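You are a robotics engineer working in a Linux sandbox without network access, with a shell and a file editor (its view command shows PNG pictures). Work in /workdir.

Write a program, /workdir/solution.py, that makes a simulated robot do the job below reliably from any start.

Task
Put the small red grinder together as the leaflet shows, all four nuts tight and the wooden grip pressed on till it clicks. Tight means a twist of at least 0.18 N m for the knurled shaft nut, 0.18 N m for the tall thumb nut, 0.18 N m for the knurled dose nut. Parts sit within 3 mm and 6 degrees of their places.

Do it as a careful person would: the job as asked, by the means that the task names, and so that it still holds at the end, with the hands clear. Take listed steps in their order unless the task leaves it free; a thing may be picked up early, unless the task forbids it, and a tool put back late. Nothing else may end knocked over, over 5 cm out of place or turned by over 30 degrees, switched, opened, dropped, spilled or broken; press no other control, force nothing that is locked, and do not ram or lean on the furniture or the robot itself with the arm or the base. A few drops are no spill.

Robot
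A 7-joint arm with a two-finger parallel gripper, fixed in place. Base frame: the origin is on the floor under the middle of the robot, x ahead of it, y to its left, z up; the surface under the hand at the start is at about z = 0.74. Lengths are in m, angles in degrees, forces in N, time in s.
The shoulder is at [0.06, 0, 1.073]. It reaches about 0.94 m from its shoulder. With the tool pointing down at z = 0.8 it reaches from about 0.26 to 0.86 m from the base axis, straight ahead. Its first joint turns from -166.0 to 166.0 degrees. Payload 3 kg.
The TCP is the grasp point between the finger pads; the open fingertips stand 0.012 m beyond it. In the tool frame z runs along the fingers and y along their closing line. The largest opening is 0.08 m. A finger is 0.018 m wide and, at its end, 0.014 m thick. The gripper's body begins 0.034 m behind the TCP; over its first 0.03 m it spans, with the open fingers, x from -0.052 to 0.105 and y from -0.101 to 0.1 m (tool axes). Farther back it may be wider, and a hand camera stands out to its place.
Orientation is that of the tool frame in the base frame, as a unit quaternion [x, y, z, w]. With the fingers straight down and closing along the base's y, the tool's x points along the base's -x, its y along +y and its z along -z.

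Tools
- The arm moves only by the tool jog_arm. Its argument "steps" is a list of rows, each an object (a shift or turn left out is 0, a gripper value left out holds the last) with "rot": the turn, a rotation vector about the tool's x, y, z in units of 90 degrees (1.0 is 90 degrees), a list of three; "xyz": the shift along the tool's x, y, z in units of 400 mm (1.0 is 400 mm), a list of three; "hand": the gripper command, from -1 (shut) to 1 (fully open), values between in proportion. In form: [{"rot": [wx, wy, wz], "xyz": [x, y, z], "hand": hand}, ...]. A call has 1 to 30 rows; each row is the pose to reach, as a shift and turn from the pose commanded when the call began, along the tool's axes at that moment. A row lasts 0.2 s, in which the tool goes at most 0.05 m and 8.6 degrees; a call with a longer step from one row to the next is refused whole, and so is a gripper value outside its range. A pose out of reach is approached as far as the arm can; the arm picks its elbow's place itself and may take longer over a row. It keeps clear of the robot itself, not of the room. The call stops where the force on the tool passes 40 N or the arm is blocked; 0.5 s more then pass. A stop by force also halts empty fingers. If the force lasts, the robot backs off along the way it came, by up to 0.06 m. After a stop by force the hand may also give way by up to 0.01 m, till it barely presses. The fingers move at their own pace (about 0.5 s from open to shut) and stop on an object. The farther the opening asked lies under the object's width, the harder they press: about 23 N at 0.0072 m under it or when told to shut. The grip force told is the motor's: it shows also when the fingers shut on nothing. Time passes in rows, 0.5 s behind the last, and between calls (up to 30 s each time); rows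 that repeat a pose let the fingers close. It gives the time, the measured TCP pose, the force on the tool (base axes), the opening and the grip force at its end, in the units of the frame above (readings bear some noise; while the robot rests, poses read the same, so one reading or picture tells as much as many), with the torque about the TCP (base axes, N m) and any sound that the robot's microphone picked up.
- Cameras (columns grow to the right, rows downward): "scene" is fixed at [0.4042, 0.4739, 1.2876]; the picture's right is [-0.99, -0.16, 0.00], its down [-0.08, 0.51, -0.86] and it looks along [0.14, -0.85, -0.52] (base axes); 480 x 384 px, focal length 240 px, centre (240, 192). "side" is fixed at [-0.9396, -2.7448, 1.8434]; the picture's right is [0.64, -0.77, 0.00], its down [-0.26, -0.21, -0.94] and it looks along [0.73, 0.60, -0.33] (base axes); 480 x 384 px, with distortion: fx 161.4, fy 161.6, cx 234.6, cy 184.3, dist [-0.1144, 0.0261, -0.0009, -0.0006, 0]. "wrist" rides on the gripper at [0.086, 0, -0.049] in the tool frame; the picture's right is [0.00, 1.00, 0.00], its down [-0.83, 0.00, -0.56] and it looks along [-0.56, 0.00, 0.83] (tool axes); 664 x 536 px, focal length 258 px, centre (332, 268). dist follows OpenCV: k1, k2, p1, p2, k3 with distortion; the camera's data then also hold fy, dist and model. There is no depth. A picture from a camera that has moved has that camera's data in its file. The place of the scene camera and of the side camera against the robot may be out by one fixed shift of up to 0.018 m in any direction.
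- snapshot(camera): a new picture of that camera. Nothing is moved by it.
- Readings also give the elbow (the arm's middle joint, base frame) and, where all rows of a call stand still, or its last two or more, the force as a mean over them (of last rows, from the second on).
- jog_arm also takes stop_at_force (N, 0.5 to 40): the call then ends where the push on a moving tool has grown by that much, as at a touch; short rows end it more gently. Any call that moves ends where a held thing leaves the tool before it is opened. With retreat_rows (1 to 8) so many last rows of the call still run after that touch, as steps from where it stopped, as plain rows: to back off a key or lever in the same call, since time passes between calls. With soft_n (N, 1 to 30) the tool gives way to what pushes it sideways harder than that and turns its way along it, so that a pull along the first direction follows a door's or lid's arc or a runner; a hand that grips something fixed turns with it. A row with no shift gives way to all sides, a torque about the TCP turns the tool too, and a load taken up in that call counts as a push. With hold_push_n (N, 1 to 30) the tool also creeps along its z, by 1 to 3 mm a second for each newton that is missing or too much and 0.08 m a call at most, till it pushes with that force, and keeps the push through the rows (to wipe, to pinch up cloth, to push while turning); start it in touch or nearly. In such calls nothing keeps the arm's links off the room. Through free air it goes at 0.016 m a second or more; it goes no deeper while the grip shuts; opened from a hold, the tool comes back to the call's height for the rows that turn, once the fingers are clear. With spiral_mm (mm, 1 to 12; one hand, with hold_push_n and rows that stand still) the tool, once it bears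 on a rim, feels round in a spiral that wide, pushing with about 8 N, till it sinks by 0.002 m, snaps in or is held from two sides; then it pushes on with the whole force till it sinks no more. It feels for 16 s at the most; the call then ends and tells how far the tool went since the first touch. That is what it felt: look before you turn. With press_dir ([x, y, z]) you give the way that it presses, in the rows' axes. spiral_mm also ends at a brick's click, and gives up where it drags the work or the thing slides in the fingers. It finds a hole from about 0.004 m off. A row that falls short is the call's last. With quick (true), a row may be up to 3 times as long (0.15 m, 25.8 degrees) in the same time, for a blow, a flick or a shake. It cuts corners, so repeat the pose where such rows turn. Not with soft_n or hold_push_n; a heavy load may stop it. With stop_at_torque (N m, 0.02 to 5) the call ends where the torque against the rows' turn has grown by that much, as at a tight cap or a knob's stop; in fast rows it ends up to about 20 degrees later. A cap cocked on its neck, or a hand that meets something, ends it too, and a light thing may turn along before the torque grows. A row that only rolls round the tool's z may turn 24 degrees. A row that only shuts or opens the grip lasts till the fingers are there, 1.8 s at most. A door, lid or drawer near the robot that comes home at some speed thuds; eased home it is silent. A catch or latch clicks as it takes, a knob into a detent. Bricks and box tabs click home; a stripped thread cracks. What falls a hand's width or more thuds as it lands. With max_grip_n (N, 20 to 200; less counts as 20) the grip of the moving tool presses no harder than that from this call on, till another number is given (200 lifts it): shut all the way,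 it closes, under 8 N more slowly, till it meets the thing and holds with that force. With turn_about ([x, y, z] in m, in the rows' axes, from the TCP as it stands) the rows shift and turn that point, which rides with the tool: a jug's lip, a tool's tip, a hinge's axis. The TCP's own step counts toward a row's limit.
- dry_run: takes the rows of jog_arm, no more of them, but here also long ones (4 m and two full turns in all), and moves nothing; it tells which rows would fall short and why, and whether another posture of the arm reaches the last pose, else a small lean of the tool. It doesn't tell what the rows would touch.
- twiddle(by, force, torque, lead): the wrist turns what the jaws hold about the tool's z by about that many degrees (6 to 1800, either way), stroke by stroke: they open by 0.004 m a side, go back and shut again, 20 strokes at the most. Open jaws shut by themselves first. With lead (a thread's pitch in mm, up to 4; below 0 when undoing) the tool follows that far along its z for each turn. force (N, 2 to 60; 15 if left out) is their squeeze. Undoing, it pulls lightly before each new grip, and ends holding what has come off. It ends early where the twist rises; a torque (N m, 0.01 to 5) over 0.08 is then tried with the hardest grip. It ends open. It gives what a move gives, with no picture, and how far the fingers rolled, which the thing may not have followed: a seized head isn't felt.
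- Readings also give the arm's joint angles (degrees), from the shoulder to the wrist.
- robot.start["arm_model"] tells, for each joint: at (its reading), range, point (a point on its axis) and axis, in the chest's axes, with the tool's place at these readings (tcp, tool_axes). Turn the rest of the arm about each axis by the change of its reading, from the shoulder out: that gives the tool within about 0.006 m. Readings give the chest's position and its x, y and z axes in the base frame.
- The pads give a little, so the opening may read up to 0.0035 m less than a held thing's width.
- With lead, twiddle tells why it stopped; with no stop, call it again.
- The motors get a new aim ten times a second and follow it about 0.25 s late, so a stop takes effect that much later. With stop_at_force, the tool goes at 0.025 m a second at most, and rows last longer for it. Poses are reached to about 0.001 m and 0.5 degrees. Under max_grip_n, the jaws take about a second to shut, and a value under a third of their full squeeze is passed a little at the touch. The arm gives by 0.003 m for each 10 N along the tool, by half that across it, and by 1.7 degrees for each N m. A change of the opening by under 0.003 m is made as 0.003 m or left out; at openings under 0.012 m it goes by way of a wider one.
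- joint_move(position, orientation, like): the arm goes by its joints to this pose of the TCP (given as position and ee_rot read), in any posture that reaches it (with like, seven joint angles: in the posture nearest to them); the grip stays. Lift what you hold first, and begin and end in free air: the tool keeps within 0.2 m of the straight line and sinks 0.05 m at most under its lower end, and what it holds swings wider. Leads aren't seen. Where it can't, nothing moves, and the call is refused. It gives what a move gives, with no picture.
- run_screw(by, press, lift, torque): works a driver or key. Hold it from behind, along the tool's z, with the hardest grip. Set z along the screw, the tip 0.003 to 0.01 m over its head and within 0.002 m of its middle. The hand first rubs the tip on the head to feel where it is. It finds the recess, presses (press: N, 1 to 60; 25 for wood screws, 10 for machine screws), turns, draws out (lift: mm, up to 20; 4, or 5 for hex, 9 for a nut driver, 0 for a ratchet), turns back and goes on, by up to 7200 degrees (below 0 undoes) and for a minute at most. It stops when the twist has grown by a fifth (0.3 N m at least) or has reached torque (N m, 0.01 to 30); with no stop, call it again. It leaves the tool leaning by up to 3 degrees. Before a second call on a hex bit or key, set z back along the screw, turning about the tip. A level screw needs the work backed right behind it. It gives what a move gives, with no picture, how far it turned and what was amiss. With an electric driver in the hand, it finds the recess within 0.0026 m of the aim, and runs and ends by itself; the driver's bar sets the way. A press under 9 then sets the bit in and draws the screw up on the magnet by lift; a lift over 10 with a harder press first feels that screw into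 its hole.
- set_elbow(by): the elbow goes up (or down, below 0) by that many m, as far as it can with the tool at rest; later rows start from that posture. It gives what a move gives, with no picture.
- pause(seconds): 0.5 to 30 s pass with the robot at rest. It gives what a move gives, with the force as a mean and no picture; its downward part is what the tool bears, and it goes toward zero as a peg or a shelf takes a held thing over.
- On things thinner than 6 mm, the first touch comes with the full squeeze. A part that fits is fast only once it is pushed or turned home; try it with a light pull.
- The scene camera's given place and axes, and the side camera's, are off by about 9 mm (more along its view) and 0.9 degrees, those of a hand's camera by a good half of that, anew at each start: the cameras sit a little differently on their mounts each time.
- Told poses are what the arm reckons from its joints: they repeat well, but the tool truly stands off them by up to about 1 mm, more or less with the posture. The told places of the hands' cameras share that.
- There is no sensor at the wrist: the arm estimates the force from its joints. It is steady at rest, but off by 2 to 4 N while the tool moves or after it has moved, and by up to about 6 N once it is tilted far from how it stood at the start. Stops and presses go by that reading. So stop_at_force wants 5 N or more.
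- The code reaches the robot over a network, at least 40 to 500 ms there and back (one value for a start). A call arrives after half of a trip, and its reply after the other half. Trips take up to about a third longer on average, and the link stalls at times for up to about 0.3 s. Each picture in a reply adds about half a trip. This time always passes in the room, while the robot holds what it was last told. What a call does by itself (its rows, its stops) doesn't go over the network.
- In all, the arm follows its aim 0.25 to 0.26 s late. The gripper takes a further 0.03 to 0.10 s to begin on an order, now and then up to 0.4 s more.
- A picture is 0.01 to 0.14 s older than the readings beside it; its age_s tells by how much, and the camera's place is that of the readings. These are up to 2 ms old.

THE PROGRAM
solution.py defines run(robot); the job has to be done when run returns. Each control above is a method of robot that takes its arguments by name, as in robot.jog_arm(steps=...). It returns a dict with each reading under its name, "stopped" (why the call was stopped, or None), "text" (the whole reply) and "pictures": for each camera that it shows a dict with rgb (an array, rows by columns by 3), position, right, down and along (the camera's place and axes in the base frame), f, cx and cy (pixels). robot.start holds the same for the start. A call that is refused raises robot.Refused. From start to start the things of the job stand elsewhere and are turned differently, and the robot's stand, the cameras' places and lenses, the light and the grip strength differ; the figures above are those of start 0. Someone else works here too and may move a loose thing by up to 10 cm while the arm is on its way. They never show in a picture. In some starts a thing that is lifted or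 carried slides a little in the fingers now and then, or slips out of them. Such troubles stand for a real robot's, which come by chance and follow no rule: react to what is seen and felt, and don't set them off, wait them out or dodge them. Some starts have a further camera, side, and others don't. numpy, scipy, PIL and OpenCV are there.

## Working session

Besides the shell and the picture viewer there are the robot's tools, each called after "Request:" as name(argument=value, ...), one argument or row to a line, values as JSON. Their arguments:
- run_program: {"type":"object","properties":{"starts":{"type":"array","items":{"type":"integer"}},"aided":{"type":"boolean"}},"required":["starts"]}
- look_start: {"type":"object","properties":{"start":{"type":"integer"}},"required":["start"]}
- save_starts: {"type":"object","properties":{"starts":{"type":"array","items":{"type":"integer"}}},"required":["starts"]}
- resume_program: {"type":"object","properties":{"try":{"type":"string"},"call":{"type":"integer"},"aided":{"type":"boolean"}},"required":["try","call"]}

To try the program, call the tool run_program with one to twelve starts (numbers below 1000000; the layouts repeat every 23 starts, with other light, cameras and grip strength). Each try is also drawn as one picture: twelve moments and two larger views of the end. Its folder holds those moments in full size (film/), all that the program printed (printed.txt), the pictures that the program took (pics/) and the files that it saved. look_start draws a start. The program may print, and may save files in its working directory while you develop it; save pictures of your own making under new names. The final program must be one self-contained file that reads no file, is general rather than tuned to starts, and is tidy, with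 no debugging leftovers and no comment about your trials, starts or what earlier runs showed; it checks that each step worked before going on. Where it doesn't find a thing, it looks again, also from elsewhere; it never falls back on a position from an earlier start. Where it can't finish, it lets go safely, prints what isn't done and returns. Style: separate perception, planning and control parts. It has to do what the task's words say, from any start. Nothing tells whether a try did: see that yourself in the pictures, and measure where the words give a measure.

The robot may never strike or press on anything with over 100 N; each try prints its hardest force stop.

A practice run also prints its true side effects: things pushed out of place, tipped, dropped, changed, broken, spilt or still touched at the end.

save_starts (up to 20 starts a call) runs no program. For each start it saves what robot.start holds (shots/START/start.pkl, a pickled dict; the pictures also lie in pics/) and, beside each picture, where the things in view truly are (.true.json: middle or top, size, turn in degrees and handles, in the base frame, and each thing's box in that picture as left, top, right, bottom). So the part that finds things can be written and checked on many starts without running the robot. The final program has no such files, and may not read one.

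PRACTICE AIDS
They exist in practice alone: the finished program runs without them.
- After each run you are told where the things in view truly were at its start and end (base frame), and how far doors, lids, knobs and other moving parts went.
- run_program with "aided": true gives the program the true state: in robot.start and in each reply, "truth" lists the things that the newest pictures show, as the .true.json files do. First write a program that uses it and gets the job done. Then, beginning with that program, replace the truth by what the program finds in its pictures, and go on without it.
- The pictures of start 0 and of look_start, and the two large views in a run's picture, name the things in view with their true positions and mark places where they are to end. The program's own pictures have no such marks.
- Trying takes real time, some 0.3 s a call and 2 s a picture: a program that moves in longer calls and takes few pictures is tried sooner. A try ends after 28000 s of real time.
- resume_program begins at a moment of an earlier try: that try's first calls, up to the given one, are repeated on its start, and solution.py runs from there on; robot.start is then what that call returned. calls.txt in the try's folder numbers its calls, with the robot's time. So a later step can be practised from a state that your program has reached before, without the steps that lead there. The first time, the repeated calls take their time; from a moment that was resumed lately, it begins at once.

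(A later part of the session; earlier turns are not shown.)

```bash
cd /workdir && cat src/g_arm.py src/h_hand.py
```

```text
# ======================================================================================
# Control
# ======================================================================================

class Setback(Exception):
    """Something went otherwise than planned."""


class Impasse(Setback):
    """A setback that trying again will hardly overcome."""


class Arm:
    """The robot's controls in terms of poses."""

    def __init__(self, robot):
        self.robot = robot
        self.reading = robot.start
        self.aim = self.pose
        self.chain = Chain(robot.start)
        self.mount = Mount()
        self.sounds = []

    @property
    def pose(self):
        return frame(self.reading["position"], Rotation.from_quat(self.reading["ee_rot"]).as_matrix())

    @property
    def joints(self):
        """The joint angles; of the two sets for the shoulder that give this posture, the usual one."""
        joints = np.radians(self.reading["joint angles"])
        if self.flipped:
            joints[:3] = wrap(joints[0] + np.pi), -joints[1], wrap(joints[2] + np.pi)
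        return joints

    @property
    def flipped(self):
        return abs(self.reading["joint angles"][2]) > 100

    @property
    def opening(self):
        return self.reading["opening"]

    @property
    def halted(self):
        return bool(self.reading["stopped"]) or self.said("out of reach")

    def said(self, words):
        return words in self.reading["text"]

    def call(self, control, **arguments):
        try:
            self.reading = getattr(self.robot, control)(**arguments)
        except self.robot.Refused as refusal:
            raise Setback(f"{control} was refused: {refusal}") from refusal
        self.sounds += [self.reading["heard"]] if self.reading.get("heard") else []

    def reckon(self, aim):
        """Keeps track of the commanded pose, which the readings give only with some play."""
        lost = self.halted or self.said("commanded pose is now the measured") or apart(aim, self.pose)[0] > 12 * MM
        self.aim = self.pose if lost else between(aim, self.pose, [0.5])[0]

    def follow(self, legs, step=35 * MM, **guards):
        """Takes the tool through the poses of each leg, resting between legs; tells whether nothing stopped it."""
        way = [self.aim]
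        for leg in legs:
            poses = np.array([way[-1], *leg])
            moves = [apart(first, second) for first, second in zip(poses, poses[1:])]
            rows = np.r_[0, np.cumsum([max(shift / step, swing / (7 * DEG)) + 1e-9 for shift, swing in moves])]
            if rows[-1] * step > 0.05 * MM:
                way += [way[-1]] * 2 * (len(way) > 1)
                for place in np.interp(np.linspace(0, rows[-1], int(rows[-1]) + 2)[1:], rows, np.arange(len(rows))):
                    index = min(int(place), len(leg) - 1)
                    way.append(between(poses[index], poses[index + 1], [place - index])[0])
        for first in range(1, len(way), 30):
            poses = np.array(way[first:first + 30])
            rows = [{"xyz": (move[:3, 3] / 0.4).tolist(), "rot": (turn_vector(move) / (90 * DEG)).tolist()}
                    for move in inverse(self.aim) @ poses]
            self.call("jog_arm", steps=rows, **guards)
            self.reckon(poses[-1])
            if self.halted:
                return False
        return True

    def raise_elbow(self, joints):
        """Brings the elbow, which drifts sideways as the tool moves, back up to where that posture has it."""
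        postures, slack = self.chain.solve(self.aim[None], joints)
        planned, now = self.chain.forward(np.array([postures[0], self.joints]))[1][:, 3]
        if slack[0] > 0 and np.linalg.norm(planned - now) > 60 * MM and planned[2] > now[2] + 5 * MM:
            self.call("set_elbow", by=float(planned[2] - now[2]))
            self.reckon(self.aim)

    def take_posture(self, joints):
        self.call("joint_move", position=self.aim[:3, 3].tolist(), like=np.degrees(joints).tolist(),
                  orientation=Rotation.from_matrix(self.aim[:3, :3]).as_quat().tolist())
        self.reckon(self.aim)

    def feel(self, goal, force=6.0, step=4 * MM, play=2 * MM):
        """Moves slowly and straight toward the goal till something is in the way; tells whether it got there.

        The force is only estimated, so a touch counts once it has been felt twice.
        """
        left = np.inf
        while not self.follow([[goal]], step, stop_at_force=force):
            before, left = left, apart(self.pose, goal)[0]
            if not 3 * MM < left < before - 2.5 * MM or self.said("left the tool"):
                break
        return apart(self.pose, goal)[0] < play

    def search_hole(self, force):
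        """Presses down and feels round in a spiral."""
        self.call("jog_arm", steps=[{}] * 3, hold_push_n=force, spiral_mm=4, press_dir=(-self.aim[2, :3]).tolist())
        self.aim = self.pose

    def twiddle(self, angle):
        """Turns a nut along its thread; tells whether it came to be tight."""
        self.call("twiddle", by=angle, force=20, torque=0.3, lead=np.sign(angle) * PITCH / MM)
        self.aim = self.pose
        return self.said("torque asked for")

    def spread(self, opening):
        self.call("jog_arm", steps=[{"hand": float(np.clip(opening / (40 * MM) - 1, -1, 1))}])

    def rest(self):
        self.call("pause", seconds=0.5)
        self.reckon(self.aim)

    def look(self):
        self.rest()
        return View(self.robot.snapshot(camera="wrist")["pictures"]["wrist"], self.pose, self.opening, self.mount)


class Worker:
    """Moves about the table, looks at things, picks them up and puts them down."""

    def __init__(self, robot):
        self.arm = Arm(robot)
        self.planner = Planner(self.arm.chain)
        self.bench = None
        self.load = None
        self.grasp = None
        self.given_up = []
        self.first_view = View(robot.start["pictures"]["wrist"], self.arm.pose, self.arm.opening, self.arm.mount)
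        azimuths = heading(self.arm.pose[:3, 3]) + np.radians([0, 40, -40, -80, 80])
        self.lookouts = itertools.cycle([None] + [reach * level(azimuth) + (TABLE + 0.1) * Z
                                                  for reach in (0.62, 0.5, 0.75) for azimuth in azimuths])

    @property
    def room(self):
        """Till the table has been surveyed, the hand stays above all that may stand on it."""
        if self.bench and self.bench.surveyed:
            return Room(self.bench.things)
        return Room(self.bench.things if self.bench else [], TABLE + 0.27)

    @property
    def carried(self):
        return Thing(self.load.kind, self.arm.pose @ self.load.pose)

    # Moving

    def travel(self, goal, joints):
        """Goes to a pose by a free way. Near things it rises and sinks by feel."""
        arm, room, carried = self.arm, self.room, finger_points(round(self.arm.opening, 3))
        if self.load:
            carried = np.vstack([carried, apply(self.load.pose, self.load.shape.skin(6 * MM))])
        wishes = goal, joints, carried, bool(self.load) and not self.bench.missing
        legs = (self.planner.route(room, arm.aim, arm.joints, *wishes)
                or self.planner.route(Room(room.things), arm.aim, arm.chain.solve(arm.aim[None])[0][0], *wishes))
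        if legs is None:
            self.leave((), min(arm.aim[2, 3] + 0.08, TABLE + 0.35))
            raise Setback("there is no free way")
        ends = placed(np.array([arm.aim, goal]), np.vstack([HAND_POINTS, carried]))
        hemmed_in, tight = ~room.whole.clears(ends, 10) | [False, ends[2, 1].min() < TABLE + 0.1]
        arrived = (not hemmed_in or arm.feel(legs[0][0], 12, 5 * MM)) and arm.follow(legs[:2])
        self.check_load()
        if arrived:
            self.mind_elbow(room, joints)
        if arrived and apart(arm.aim, goal)[0] > 1.5 * MM:
            arrived = arm.feel(goal, 8, 5 * MM) if tight else arm.follow(legs[2:])
            self.check_load()
        if not arrived or apart(arm.pose, goal)[0] > 6 * MM:
            raise Setback("the arm was stopped on its way")

    def mind_elbow(self, room, joints):
        """Undoes the elbow's drift from a planned posture, and does so exactly where the forearm will be short of room."""
        arm, chain = self.arm, self.arm.chain
        arm.raise_elbow(joints)
        drifted = chain.solve(chain.forward(joints[None])[0], arm.joints)[0]
        planned, feared = room.crowding(chain.links(np.vstack([joints, drifted])))
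        posture = chain.solve(arm.aim[None], joints)[0][0]
        stages = 1 + int(np.abs(posture - arm.joints).max() / (30 * DEG))
        if feared > max(3.5, planned + 0.5) and stages <= 3 and not arm.flipped:
            for stage in np.linspace(arm.joints, posture, stages + 1)[1:]:
                arm.take_posture(chain.solve(arm.aim[None], stage)[0][0])

    def unwind(self):
        """If the shoulder or the forearm has swung round, sets it right, high above everything."""
        arm = self.arm
        if arm.flipped or abs(arm.joints[4]) > 95 * DEG:
            try:
                self.upright(0.5 * level(heading(arm.pose[:3, 3])) + (TABLE + 0.42) * Z, arm.opening, 0)
            except Setback:
                self.leave((), TABLE + 0.4)
            if arm.pose[2, 3] > TABLE + 0.38:
                arm.take_posture(arm.chain.solve(arm.pose[None])[0][0])

    def check_load(self):
        if self.load and abs(self.arm.opening - self.load.opening) > min(5 * MM, self.load.opening / 2):
            raise Setback(f"the {self.load.kind.name} has slipped")

    def leave(self, way, height):
        """Draws the tool out by the corners of a way, then up till the fingers are so high."""
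        start = self.arm.aim
        for corner in way:
            self.arm.feel(shifted(start, corner), 12)
        self.arm.feel(raised(self.arm.aim, height), 12)

    # Looking

    def views(self, points, distance, count=1, earlier=(), **wishes):
        """Pictures of the points from so many sides."""
        views = []
        for _ in range(count):
            stance = self.planner.vantage(self.room, self.arm.joints, self.arm.mount, points, distance,
                                          [*earlier, *views], **wishes)
            if stance:
                self.travel(*stance)
                views.append(self.arm.look())
        return views

    def explore(self):
        """Finds the grinder, calibrates the camera on it and surveys the table; tells whether the grinder was seen."""
        self.bench, self.arm.mount.error = None, np.eye(4)
        lookout = next(self.lookouts)
        views = [self.first_view] if lookout is None else self.views(lookout[None], 0.4)
        body = find_body(views[0]) if views else None
        if body is None:
            return False
        bench = self.bench = Bench(body)
        views = self.views(apply(body, np.array([[45, 0, 190]]) * MM), 0.2, 6)
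        if bench.calibrate(views) < 0.55:
            raise Setback("the grinder does not show clearly")
        views += self.survey()
        bench.adjust(views, 5)
        bench.things += find_easels(bench.body.pose, views) + [Thing(NEXT_TABLE, bench.body.pose)]
        bench.search(views, 0.5)
        bench.search(views, 0.3)
        bench.surveyed = True
        return True

    def survey(self, distance=0.38, leans=(22, 34, 10, 46)):
        patch = np.array(list(itertools.product((-60, 0, 60), (-80, 0, 80), [5])))
        places = ([(180, y, 0) for y in range(-450, 451, 225)] + [(-50, y, 0) for y in (420, 180)]
                  + [(-150, 0, 0)] + [(-50, y, 0) for y in (-180, -420)])
        return [view for place in places for view in
                self.views(apply(self.bench.body.pose, (patch + place) * MM), distance, leans=leans)]

    def seek(self):
        """Looks for whatever is missing: where it was lost, then all over the table, then once more from other sides."""
        bench, views = self.bench, []
        rounds = [(bench.clue, lambda: self.scan(bench.clue), 0.5)] * (bench.clue is not None)
        rounds += [(None, lambda: self.survey(0.3), 0.42), (None, lambda: self.survey(0.3, (46, 34, 58, 22)), 0.33)]
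        for about, look, least in rounds:
            wanted = [kind for kind in bench.missing if kind not in self.given_up]
            if not wanted:
                break
            bench.surveyed = bench.fallen.isdisjoint(wanted)
            try:
                views = look() + views[:10]
            finally:
                bench.surveyed = True
            bench.search(views[:10], 0.5, about)
            for kind in wanted:
                if kind.holds and kind in bench.missing:
                    self.rummage(kind, views, least)
        bench.search(views, 0.3)
        bench.clue, self.given_up = None, list(bench.missing)

    def scan(self, about):
        """Views of the table about a point, and of the grinder if a thing has fallen near it."""
        bench = self.bench
        views = self.views(about * [1, 1, 0] + np.array([0.08 * level(angle) + (TABLE + 0.01) * Z for angle in range(6)]), 0.3, 3)
        grinder = apply(bench.body.pose, np.array([(0, 0, 150), (112, 0, 110), (150, 0, 20), (100, 90, 5), (100, -90, 5)]) * MM)
        if not bench.surveyed and np.linalg.norm((grinder - about)[:, :2], axis=1).min() < 0.15:
            views += self.views(grinder, 0.26, 5, leans=(34, 46, 22, 58, 10))
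        return views

    def rummage(self, kind, views, least):
        """Has a close look wherever the views suggest that a thing lies, any way up, till it is found."""
        bench = self.bench
        for suspect in Rummage(bench.body.pose, views, kind, bench.things).suspects():
            bench.things.append(suspect)
            try:
                close = self.views(suspect.points(), 0.15 + 1.5 * kind.shape.span, 3)
            finally:
                bench.things.remove(suspect)
            score, pose = Rummage(bench.body.pose, close, kind, bench.things).match(suspect.middle)
            if score > least:
                return bench.add(kind, pose)

    def examine(self, points, distance, count):
        """Has a close look at a place on the table, and at the loose things around it."""
        views = self.views(points, distance, count)
        if not self.bench.review(views, points.mean(axis=0)):
            raise Setback("something is not where it was")
        return views

    # Handling

    def pick(self, access, views):
        """Grips a thing that the views show and lifts it a little."""
        arm, planned = self.arm, access.thing
        thing = min(self.bench.loose(planned.kind), key=lambda other: np.linalg.norm(other.middle - planned.middle))
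        name, back, clear = thing.kind.name, (0, *access.open_way)[-1], thing.high[2] + 25 * MM
        self.planner.shunned.append(planned.pose @ access.grasp)
        arm.spread(access.opening)
        self.travel(raised(shifted(planned.pose @ access.grasp, back), clear), access.joints)
        view = arm.look()
        there = all(self.bench.confirm(thing, some) is not False for some in ([view], views + [view]))
        pose = min((version.pose for version in thing.versions()), key=lambda pose: apart(pose, planned.pose)[1])
        if not there or np.greater(apart(pose, planned.pose), (5 * MM, 8 * DEG)).any():
            self.planner.shunned.pop()
            raise Setback(f"the {name} is not where it was")
        tool = pose @ access.grasp
        arm.follow([[raised(shifted(tool, back), clear - 8 * MM)]])
        try:
            if not all(arm.feel(shifted(tool, corner), step=3 * MM) for corner in (*access.open_way, 0)):
                raise Setback(f"something is in the way to the {name}")
            if arm.reading["stopped"]:
                arm.follow([[shifted(arm.aim, 0.7 * MM * Z)]])
            arm.spread(0)
            if not max(access.width - 4.5 * MM, 0.7 * MM) < arm.opening < access.width + 2.5 * MM:
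                raise Setback(f"the fingers did not close well on the {name}")
            view = arm.look()
            miss = apply(inverse(tool), view.tool[:3, 3]) * [1, 0, 1]
            self.load, self.grasp = Load(thing.kind, frame(-miss) @ inverse(access.grasp), view), access.grasp
        except Setback:
            arm.spread(access.opening)
            self.leave(access.open_way, clear)
            raise
        self.planner.shunned.pop()
        self.bench.things.remove(thing)
        start = arm.aim
        for corner in (*access.held_way, (0, *access.held_way)[-1] + 25 * MM * Z):
            arm.feel(shifted(start, corner), 12)
            self.check_load()

    def replan(self, sites):
        """The best access for the load as it now sits in the fingers; sites gives the places for some grasps."""
        self.grasp = inverse(self.load.pose)
        access = self.planner.placing(sites(Grasps(self.load.kind, [(self.grasp, self.load.opening + MM, 0.0)])))
        if access is None:
            raise Setback(f"the {self.load.kind.name} cannot be placed as it is held")
        return access

    def bring(self, access, height, sites):
        """Carries the load till its foot is at that height over its place, and looks how it sits in the fingers.

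        Gives the access, chosen anew if the load has slid, the tool's pose at the place, and the view.
        """
        for _ in range(5):
            place = access.thing.pose @ access.grasp @ inverse(self.grasp)
            hover = shifted(place, (0, *access.held_way)[-1])
            self.travel(shifted(hover, max(12 * MM, height - hover[2, 3]) * Z) @ inverse(self.load.pose), access.joints)
            view = self.arm.look()
            if self.load.track(view) < 0.28:
                raise Setback(f"the {self.load.kind.name} has shifted in the fingers")
            if np.less(apart(self.load.pose, inverse(self.grasp)), (2.5 * MM, 3 * DEG)).all():
                return access, place @ inverse(self.load.pose), view
            access = self.replan(sites)
        raise Setback(f"the {self.load.kind.name} keeps sliding in the fingers")

    def release(self, access, thing):
        self.arm.spread(access.opening)
        self.load = None
        self.bench.things.append(thing)
        self.leave(access.open_way, thing.high[2] + 20 * MM)

    def spare_places(self, grasps):
        wishes = self.room, self.carried, grasps
        return self.planner.spare_places(*wishes) + self.planner.tipped_places(*wishes)

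    def set_down(self, access):
        """Puts the load on the table."""
        access, tool, _ = self.bring(access, access.thing.pose[2, 3] + 25 * MM, self.spare_places)
        self.arm.feel(shifted(tool, -2 * MM * Z), 5, 2 * MM)
        self.check_load()
        thing = Thing(self.load.kind, self.load.kind.settled(access.thing.pose), loose=True)
        self.release(access, thing)
        if apart(thing.pose, access.thing.pose)[1] > 26 * DEG or thing.kind in self.bench.fallen:
            self.bench.drop(thing)

    def shift(self, move):
        """Moves a loose thing to a spare place, once that is seen to be still free."""
        self.examine(move.place.thing.points(), 0.28, 1)
        thing = move.pick.thing
        self.pick(move.pick, self.examine(thing.points(), 0.17 + thing.shape.span, 2))
        self.set_down(move.place)

    def holding(self):
        """Whether the load is still between the fingers, once they have had time to close."""
        if self.load:
            self.arm.rest()
        return bool(self.load) and self.arm.opening > 0.7 * MM

    def recover(self):
        """After a setback: frees the hand, and finds again what has been lost."""
        if self.holding():
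            try:
                self.load.opening = self.arm.opening
                self.set_down(self.replan(self.spare_places))
            except Setback as setback:
                print(setback)
                self.put_down_blindly()
        if self.load:
            self.bench.drop(self.carried)
            self.load = None
        self.unwind()
        if self.bench and self.bench.clue is not None:
            self.seek()

    def put_down_blindly(self):
        """Lowers whatever is in the fingers onto a spare spot till it touches, and lets go."""
        arm = self.arm
        if self.holding():
            spot = self.planner.spare_spot(self.room, self.carried)
            tool = self.upright(spot + 15 * MM * Z, arm.opening, 2 * self.load.shape.span)
            arm.feel(tool, 5, 2 * MM)
            arm.spread(arm.opening + 14 * MM)
            self.leave((), TABLE + 0.12)

    def upright(self, point, opening, above):
        """Goes so far above a point with the tool pointing down; gives the tool's pose at the point."""
        strokes = [[frame(point, turn(Z * yaw * DEG) @ leaning(0))] for yaw in range(0, 360, 15)]
        (tool,), joints = self.stance(self.room, strokes, opening)
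        self.travel(shifted(tool, above * Z), joints)
        return tool

    def stance(self, room, strokes, opening):
        stance = self.planner.stance(room, strokes, opening)
        if stance is None:
            raise Setback("there is no room for the hand")
        return stance
```

```bash
cd /workdir && cat src/i_job.py
```

```text
class Fitter(Worker):
    """Does the job: fits the parts one by one, and checks each."""

    def __init__(self, robot):
        super().__init__(robot)
        self.placed = {}
        self.begun = set()
        self.home = set()
        self.tried = set()

    def insert(self, step, access):
        """Lowers the load onto its seat, and lets go of it there."""
        arm, bench, body = self.arm, self.bench, self.bench.body.pose
        entry = (body @ step.seat)[2, 3] + step.entry
        for _ in range(3):
            access, tool, view = self.bring(access, entry + 12 * MM,
                                            lambda grasps: self.planner.seats(self.room, step, body, grasps))
            tool = bench.sighted_body([view], [(self.load.shape, view.tool @ self.load.pose)]) @ inverse(body) @ tool
            depth, dropped = entry - access.thing.pose[2, 3], access.thing.pose[2, 3] > step.landing(body)[2, 3] + MM
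            corners = [shifted(tool, corner) for corner in access.held_way[::-1]]
            arm.follow([[shifted((corners + [tool])[0], (depth + 4 * MM) * Z)]])
            goal = shifted(tool, (0 if dropped else -1.5 * MM) * Z)
            passed = list(itertools.takewhile(lambda pose: arm.feel(pose, 8 if corners else 6, 2 * MM, 7 * MM), corners + [goal]))
            self.check_load()
            if arm.pose[2, 3] - tool[2, 3] > 2.5 * MM and not corners:
                tool[2, 3] += np.clip(arm.pose[2, 3] - tool[2, 3] - depth, 0, 6 * MM)  # the rim tells how far the load stands out
                arm.search_hole(8)
                self.check_load()
                arm.feel(frame(np.r_[arm.aim[:2, 3], goal[2, 3]], goal[:3, :3]), step=2 * MM)
            if arm.pose[2, 3] - tool[2, 3] < max(2.5 * MM, depth - 12 * MM) and np.linalg.norm((arm.pose - tool)[:2, 3]) < 6 * MM:
                return self.leave_on_seat(step, access)
            for pose in passed[::-1]:
                arm.feel(pose, 12)
        self.planner.shunned.append(tool)
        raise Setback(f"the {step.kind.name} does not go in")

    def leave_on_seat(self, step, access):
        self.placed[step] = Thing(step.kind, step.landing(self.bench.body.pose))
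        self.release(access, self.placed[step])

    def sits(self, part, step, finished):
        """Looks whether the part is in its place on the grinder. If it is not, it counts as loose or lost.

        A part that spins freely is set straight only once.
        """
        bench, aligned = self.bench, step.keyed or step not in self.tried
        pose = bench.body.pose @ step.seat if finished else step.landing(bench.body.pose)
        self.tried.add(step)
        part.move(pose)
        part.loose, views = False, []
        for count in (2, 1):
            views += self.views(part.points(), 0.13 + part.shape.span, count, views, leans=(46, 34, 58, 22))
            part.move(pose)
            shows = bench.inspect(part, views, step.entry)
            if shows and step.takes(part.pose, pose, finished, aligned):
                part.move(part.pose if step.finish == "push" and not finished else pose)
                return True
        part.loose = True
        if not shows:
            bench.drop(part)
        return False

    def grasp_nut(self, nut):
        """Lowers the open fingers about a nut; tells whether they got there."""
        opening = 2 * nut.shape.high[0] + 12 * MM
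        self.arm.spread(opening)
        return self.arm.feel(self.upright(nut.pose[:3, 3] + (nut.shape.high[2] + 3.5 * MM) * Z, opening, 25 * MM))

    def screw(self, step, nut):
        """Runs a nut down its thread; tells whether it came to be tight."""
        arm, tight, rest = self.arm, False, (nut.pose - self.bench.body.pose @ step.seat)[2, 3]
        if self.grasp_nut(nut):
            start = arm.pose[2, 3]
            for _ in range(5):
                if not tight and start - arm.pose[2, 3] < rest + 2 * MM:
                    tight = arm.twiddle(1800)
            nut.move(shifted(nut.pose, -np.clip(start - arm.pose[2, 3], 0, rest) * Z))
        self.leave((), nut.high[2] + 27 * MM)
        return tight

    def unscrew(self, nut):
        """Undoes a nut that has stuck on its thread."""
        if self.grasp_nut(nut):
            self.arm.twiddle(-1800)
            self.arm.spread(2 * nut.shape.high[0] + 12 * MM)
        self.leave((), nut.high[2] + 27 * MM)

    def press(self, step, part):
        """Presses a part home with the shut fingers; tells whether it has clicked."""
        arm, top = self.arm, (self.bench.body.pose @ step.seat)[2, 3] + part.shape.high[2]
        arm.spread(0)
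        tool = self.upright(np.r_[part.pose[:2, 3], top + 26 * MM], 0, 15 * MM)
        arm.feel(shifted(tool, -15 * MM * Z), step=2 * MM)
        goal = shifted(tool, -25 * MM * Z)
        arm.follow([[goal]], apart(arm.aim, goal)[0] / 29, stop_at_force=30)
        self.leave((), part.high[2] + 20 * MM)
        return bool(arm.sounds)

    def push(self, step, part):
        """Pushes the tray to the end of its rails with the shut fingers; tells whether it got there."""
        arm, body = self.arm, self.bench.body.pose
        strokes, run_up = [], apart(part.pose, body @ step.seat)[0] + 9 * MM
        for place, roll, leans in itertools.product((0, -20, 20), (0, -15, 15, -28, 28), ((0, 10), (0, 18), (10, 25))):
            corner = body @ step.seat @ frame((part.shape.high[0], place * MM, 10 * MM))
            strokes.append([corner @ frame(short * X, turn(X * roll * DEG) @ turn(Y * lean * DEG) @ turn(X * np.pi))
                            @ frame((9 * MM, 0, -12 * MM)) for short, lean in zip((run_up, 0), leans)])
        (start, end), joints = self.stance(self.room.without(part), strokes, 0)
        arm.spread(0)
        self.travel(shifted(start, 25 * MM * Z), joints)
        if arm.feel(start):
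            arm.feel(shifted(end, -8 * MM * body[:3, 0]), 8, 2 * MM)
        home = apart(arm.pose, end)[0] < 6 * MM
        self.leave([12 * MM * body[:3, 0]], part.high[2] + 20 * MM)
        return home

    def deliver(self, step):
        """Brings a step's part to its seat, or does what has to be done first; tells whether it is there."""
        bench, body = self.bench, self.bench.body.pose
        if not bench.loose(step.kind):
            self.given_up = []
            self.seek()
        if not bench.loose(step.kind):
            raise Impasse(f"the {step.kind.name} is not to be seen")
        thing = min(bench.loose(step.kind), key=lambda thing: self.planner.effort(bench.things, thing))
        views = self.examine(thing.points(), 0.17 + thing.shape.span, 2)
        move, direct = self.planner.transfer(self.room, thing, step, body)
        if move is None:
            bench.drop(thing)
            raise Impasse(f"the hand cannot get at the {step.kind.name}")
        if not direct:
            self.shift(move)
            return False
        self.pick(move.pick, views)
        self.arm.sounds.clear()
        try:
            self.insert(step, move.place)
        except Setback:
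            if not self.load or self.holding() or np.linalg.norm((self.carried.pose - step.landing(body))[:2, 3]) > 15 * MM:
                raise
            print(f"the {step.kind.name} has slipped over its seat")
            self.leave_on_seat(step, move.place)
        return True

    def attempt(self, step):
        """Carries a step on from where it was left off; tells whether it is done."""
        if step not in self.placed and not self.deliver(step):
            return False
        part = self.placed[step]
        good = step in self.begun or self.sits(part, step, not step.finish)
        if good and step.finish:
            self.begun.add(step)
            if any(getattr(self, step.finish)(step, part) for _ in range(3)):
                self.home.add(step)
            good = self.sits(part, step, True)
            self.begun.remove(step)
            if not good and step.finish == "screw" and part in self.bench.things:
                self.unscrew(part)
        del self.placed[step]
        if not good:
            self.home.discard(step)
            raise Setback(f"the {step.kind.name} does not sit right")
        self.bench.fitted[step] = part
        return True

    def persist(self, task, tries):
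        """Repeats a task till it tells that it is done, recovering from each setback."""
        while tries > 0:
            try:
                self.recover()
                if task():
                    return True
                tries -= 1
            except (Setback, ValueError, IndexError, cv2.error) as setback:
                print(setback)
                tries -= 6 if isinstance(setback, Impasse) else 1
        return False

    def fit(self, step):
        return self.persist(lambda: self.attempt(step), 18)

    def take_stock(self):
        """Looks for what the survey has missed, and closely at what it showed only faintly."""
        self.seek()
        while self.bench.doubtful:
            thing = self.bench.doubtful.pop()
            if thing in self.bench.things:
                self.examine(thing.points(), 0.17 + thing.shape.span, 2)
        return True

    def fetch_early(self):
        """Puts aside a part that could not be reached later, over the parts before it; tells whether none is left."""
        for index, step in enumerate(STEPS):
            for thing in self.bench.loose(step.kind):
                if self.planner.walled_in(self.room, thing, STEPS[:index], self.bench.body.pose):
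                    wishes = self.room, thing, fitting_grasps(thing.kind)
                    move = self.planner.aside(*wishes) or self.planner.freeing(*wishes) or self.planner.clearing(self.room, thing)
                    if move:
                        self.shift(move)
                        return False
        return True

    def still_sits(self, step):
        """Looks at a fitted part once more, and fits it anew if it has been disturbed."""
        part = self.bench.fitted.get(step)
        if part and not self.sits(part, step, True):
            del self.bench.fitted[step]
        return step in self.bench.fitted or self.attempt(step)

    def assemble(self):
        """Gives the steps that are not done."""
        if not self.persist(self.explore, 20):
            return STEPS
        self.persist(self.take_stock, 5)
        self.persist(self.fetch_early, 10)
        if all(self.fit(step) for step in STEPS):
            for step in STEPS:
                if step.kind in OUTERMOST:
                    self.persist(functools.partial(self.still_sits, step), 4)
        self.persist(lambda: True, 3)
        return [step for step in STEPS if step not in self.bench.fitted or step.finish and step not in self.home]


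def run(robot):
    for step in Fitter(robot).assemble():
        print(f"not done: the {step.kind.name} is not fitted")
```

```bash
cd /workdir && cat dev/lg.sh; for s in 150 151; do echo "== $s"; grep -n "stopped\|force stop" runs/029_start$s/log.txt | grep -v "stopped=None" | cut -c1-200 | grep -v "grown\|touch" | head -20; done; head -30 runs/029_start151/calls.txt
```

```text
#!/bin/bash
# lg.sh RUN [from [to [v]]]
f=/workdir/runs/$1/log.txt; a=${2:--1}; b=${3:-99}
awk -v a=$a -v b=$b -v v="$4" 'BEGIN{s=-1} /^== step/{s=$3} s>=a && s<=b { if (v=="v" || $0 !~ /^  #/ || $0 ~ /stopped|REFUSED|twid|sound|spiral|click/) print }' $f | grep -v ' snap$' | sed -e 's/  */ /g' -e 's/\[ /[/g' -e 's/ \]/]/g' -e 's/: the force on the tool changed by as much.*/ (force)/' -e 's/jog_//' | cut -c1-${W:-260}
== 150
114:  #128 jog_[1] h0 t285 [  91.4 -148.    15. ] l0 F[ 0.3  1.5 -0.7] o34.9 g6 q[ 32  30 -10 134  16  17  58] stopped in row 1: the force on the tool passed its limit at 41 N (the readings are from a
140:  #154 jog_[6, 6] t334 [ -0.2  -0.7 186. ] l15 F[-1.5  0.3  0.9] o29.3 g34 q[ 26  19 -22 116  -6  55 -51] stopped in row 6: the force on the tool changed by as much as was asked; the commanded pos
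153:  #168 twid[1800, 20, 0.3, np.float64(1.25)] t505 [  0.1   0.  178. ] l1 F[-0.5  1.8 -0.6] o42.6 g0 q[ 41  19 -40 123  20  43  81] fingers rolled: 150.0 strokes: 3 stopped: the twist at the wrist 
183:  #199 jog_[25, 6] t573 [  0.4  54.4 171.9] l0 F[0.4 1.6 1.9] o12.5 g34 q[ 28  18 -32 123  15  42 -64] stopped in row 25: the force on the tool changed by as much as was asked; the commanded pose 
216:  #233 jog_[25, 6] t645 [ -0.5 -54.7 198. ] l5 F[-0.3  0.7  2.4] o12.5 g34 q[ 14  15  -6 119  -3  49 -50] stopped in row 13: the force on the tool changed by as much as was asked; the commanded po
217:  #234 jog_[16, 6] t647 [ -0.7 -54.7 198.1] l5 F[0.9 0.  1.5] o12.5 g34 q[ 14  15  -6 119  -3  49 -50] stopped in row 3: the force on the tool changed by as much as was asked; the commanded pose n
250:  #268 jog_[17, 6] t718 [ -0.8   0.1 195.3] l0 F[-1.1  0.7 -1. ] o53.8 g34 q[ -3  13   5 122  -2  44 -57] stopped in row 17: the force on the tool changed by as much as was asked; the commanded po
281:  #300 jog_[8, 6] t786 [ -0.9  55.6 213.8] l60 F[-0.3 -0.1  0.5] o25.1 g33 q[ -31   45   22   79   21  107 -141] stopped in row 8: the force on the tool changed by as much as was asked; the comman
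294:  #314 twid[1800, 20, 0.3, np.float64(1.25)] t966 [ -0.1  53.1 213.8] l1 F[ 0.1  0.  -1.4] o39.8 g0 q[ -9  12   5 122  -2  47 -71] fingers rolled: 216.0 strokes: 4 stopped: the twist at the wrist 
320:  #344 jog_[20, 6.0] t1035 [ 174.3 -146.3   25.1] l46 F[-0.9  2.5  3.8] o21.7 g0 q[ 11  39  16 114 -18  75   2] stopped in row 19: the force on the tool changed by as much as was asked; the comman
357:  #381 jog_[8, 6] t1113 [ -1.6 -52.3 223.8] l45 F[-1.7 -0.1  0.7] o23.5 g34 q[ -28   33   30   96   17   86 -134] stopped in row 6: the force on the tool changed by as much as was asked; the comma
358:  #382 jog_[5, 6] t1115 [ -2.  -52.5 224. ] l44 F[-1.3  0.   0.2] o23.5 g34 q[ -28   33   30   96   17   86 -134] stopped in row 3: the force on the tool changed by as much as was asked; the comma
373:  #398 twid[1800, 20, 0.3, np.float64(1.25)] t1296 [  0.1 -53.3 214.6] l1 F[-0.1  1.7  1.1] o37.8 g0 q[ -4  12  12 121  -4  48 -78] fingers rolled: 224.0 strokes: 4 stopped: the twist at the wrist
439:  #465 jog_[22, 6] t1443 [112.7  -0.2 151.6] l20 F[-1.9  2.1 -1.3] o20.0 g34 q[ -19    1   18  153  -49   13 -105] stopped in row 16: the force on the tool changed by as much as was asked; the com
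440:  #466 jog_[7, 6] t1446 [112.9  -0.1 139.4] l20 F[ 0.7  2.  -0.2] o20.0 g34 q[ -19    4   17  152  -55   12 -100] stopped in row 7: the force on the tool passed its limit at 40 N (the readings are
470:  #497 jog_[15, 6] t1514 [111.5   0.7 153.3] l14 F[-0.7  0.4  1.8] o20.7 g34 q[ -38    1   39  152  -30   19 -112] stopped in row 15: the force on the tool changed by as much as was asked; the com
542:  #568 jog_[5, 6] t1651 [112.2   0.2 169.1] l5 F[-1.4  0.3  2.3] o26.0 g34 q[ -1   2   4 143  -3  40 -25] stopped in row 5: the force on the tool changed by as much as was asked; the commanded pos
556:  #583 twid[1800, 20, 0.3, np.float64(1.25)] t1827 [112.   -0.1 166.2] l0 F[-1.6  0.9 -0.9] o39.6 g0 q[  1   0   2 146   0  33 -74] fingers rolled: 56.0 strokes: 2 stopped: the twist at the wrist 
634:  #664 jog_[16, 6.0] t2002 [112.   89.6 142. ] l0 F[-2.6  0.8  1.2] o0.0 g24 q[-18   5   9 146  -2  30  97] stopped in row 16: the force on the tool changed by as much as was asked; the commanded 
635:  #665 jog_[3, 6.0] t2003 [111.6  89.6 142. ] l0 F[-1.2  0.   0.6] o0.0 g25 q[-18   5   9 146  -2  30  97] stopped in row 3: the force on the tool changed by as much as was asked; the commanded po
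== 151
86:  #109 jog_[18, 6] t249 [ -0.8   0.  168.2] l5 F[-3.8 -3.2  1.9] o22.4 g42 q[ 43  12  13 131   0  32 -29] stopped in row 18: the force on the tool changed by as much as was asked; the commanded pos
148:  #172 jog_[6, 6] t374 [ -0.    0.3 183.8] l0 F[-1.6 -2.9  0.7] o27.2 g42 q[ 59  11  -2 128   1  41 -49] stopped in row 6: the force on the tool changed by as much as was asked; the commanded pose
162:  #187 twid[1800, 20, 0.3, np.float64(1.25)] t560 [ -0.3  -0.6 180.2] l0 F[-0.1 -0.8 -0.1] o42.8 g0 q[ 26  14  31 128 -11  42 -42] fingers rolled: 274.0 strokes: 4 stopped: the twist at the wrist 
192:  #218 jog_[25, 6] t624 [ -7.8  60.  191.4] l75 F[-2.   1.   0.6] o12.2 g42 q[ 22  52  21  76  26 116  38] stopped in row 12: the force on the tool changed by as much as was asked; the commanded p
193:  #219 jog_[16, 6] t628 [ -7.4  60.3 163.9] l75 F[ 0.  -2.4  0.1] o12.2 g42 q[ 22  55  20  76  25 115  36] stopped in row 16: the force on the tool changed by as much as was asked; the commanded p
229:  #255 jog_[25, 6] t710 [ -0.4 -53.7 197.8] l0 F[-2.8 -0.5  0.6] o12.6 g42 q[ 23  16  40 124 -14  45 -33] stopped in row 13: the force on the tool changed by as much as was asked; the commanded po
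230:  #256 jog_[15, 6] t711 [ -0.4 -53.7 197.8] l0 F[-4.5 -2.3  2. ] o12.6 g42 q[ 23  16  40 124 -14  45 -33] stopped in row 3: the force on the tool changed by as much as was asked; the commanded pos
302:  #333 jog_[14, 5] t875 [  93.3 -285.4   20. ] l8 F[-1.1 -1.9  1.5] o14.3 g42 q[ 71  39  15 115  -4  28 -94] stopped in row 14: the force on the tool changed by as much as was asked; the commanded
326:  #358 jog_[8, 6] t928 [ -4.9  57.8 213.4] l60 F[-1.9 -0.7  1.8] o23.5 g42 q[  30   38   11   87   26  106 -148] stopped in row 8: the force on the tool changed by as much as was asked; the comman
339:  #372 twid[1800, 20, 0.3, np.float64(1.25)] t1111 [ -0.1  53.8 214.6] l0 F[-2.1 -3.7  1.5] o36.9 g0 q[ 20   8  31 129  -6  44 -86] fingers rolled: 223.0 strokes: 4 stopped: the twist at the wrist
378:  #415 jog_[14, 5] t1207 [  84.2 -276.6   20. ] l12 F[ 0.1 -0.5  1.7] o41.8 g42 q[ 71  43  16 105 -17  47 -20] stopped in row 14: the force on the tool changed by as much as was asked; the command
402:  #440 jog_[8, 6] t1257 [ -2.7 -57.1 212.6] l75 F[-2.6  3.2  2.6] o23.5 g42 q[ 73  62   0  51 -32 137 -30] stopped in row 8: the force on the tool changed by as much as was asked; the commanded po
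416:  #455 twid[1800, 20, 0.3, np.float64(1.25)] t1434 [ -0.4 -53.9 214.4] l1 F[-1.6 -2.8  0.5] o37.7 g0 q[ 39  11  24 124  -7  47  58] fingers rolled: 149.0 strokes: 3 stopped: the twist at the wrist
516:  #557 jog_[15, 6] t1656 [112.4  -1.5 152.7] l20 F[-2.3 -0.5  0.2] o20.6 g42 q[ 26  -1  36 152 -42  28 -76] stopped in row 15: the force on the tool changed by as much as was asked; the commanded 
548:  #590 jog_[5, 6] t1721 [111.1  -0.2 175.6] l15 F[-2.8 -1.6  1.4] o26.9 g42 q[ 54   3   6 138  -2  54  -3] stopped in row 5: the force on the tool changed by as much as was asked; the commanded po
562:  #605 twid[1800, 20, 0.3, np.float64(1.25)] t1900 [120.6  -2.2 166.8] l1 F[-2.5 -2.6  0.9] o59.7 g0 q[ 33  -4  28 151   2  33 -58] stopped: the force on the tool passed its limit at 64 N (the rea
563:  #606 twid[1800, 20, 0.3, np.float64(1.25)] t1959 [111.7   0.1 167.4] l1 F[-1.9 -1.9 -0.3] o41.8 g0 q[ 31  -2  30 149   2  34 -12] fingers rolled: 398.0 strokes: 8 stopped: the twist at the wrist
594:  #638 jog_[12, 6] t2028 [ 91.5 -35.8 172. ] l5 F[-1.1  0.1  1.6] o3.6 g43 q[ 61   3   2 141   5  40  44] stopped in row 12: the force on the tool changed by as much as was asked; the commanded po
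636:  #682 jog_[15, 6.0] t2133 [111.7  89.9 141.6] l0 F[-0.9 -0.8  0.1] o0.0 g31 q[ 15   0  33 152   1  28 107] stopped in row 15: the force on the tool changed by as much as was asked; the commanded 
637:  #683 jog_[3, 6.0] t2134 [111.5  90.  141.6] l0 F[-2.8 -1.5  0. ] o0.0 g31 q[ 15   0  33 152   0  28 108] stopped in row 2: the force on the tool changed by as much as was asked; the commanded po
1 3.1 s jog_arm
2 4.5 s pause
3 4.8 s snapshot
4 9.6 s jog_arm
5 10.9 s pause
6 11.2 s snapshot
7 15.9 s jog_arm
8 17.3 s pause
9 17.6 s snapshot
10 20.8 s jog_arm
11 22.1 s pause
12 22.4 s snapshot
13 27.3 s jog_arm
14 28.3 s jog_arm
15 29.6 s pause
16 29.9 s snapshot
17 34.7 s jog_arm
18 36.0 s pause
19 36.3 s snapshot
20 42.6 s jog_arm
21 44.0 s pause
22 44.3 s snapshot
23 47.0 s jog_arm
24 48.4 s pause
25 48.7 s snapshot
26 51.1 s jog_arm
27 52.4 s pause
28 52.7 s snapshot
29 56.2 s jog_arm
30 57.6 s pause
```

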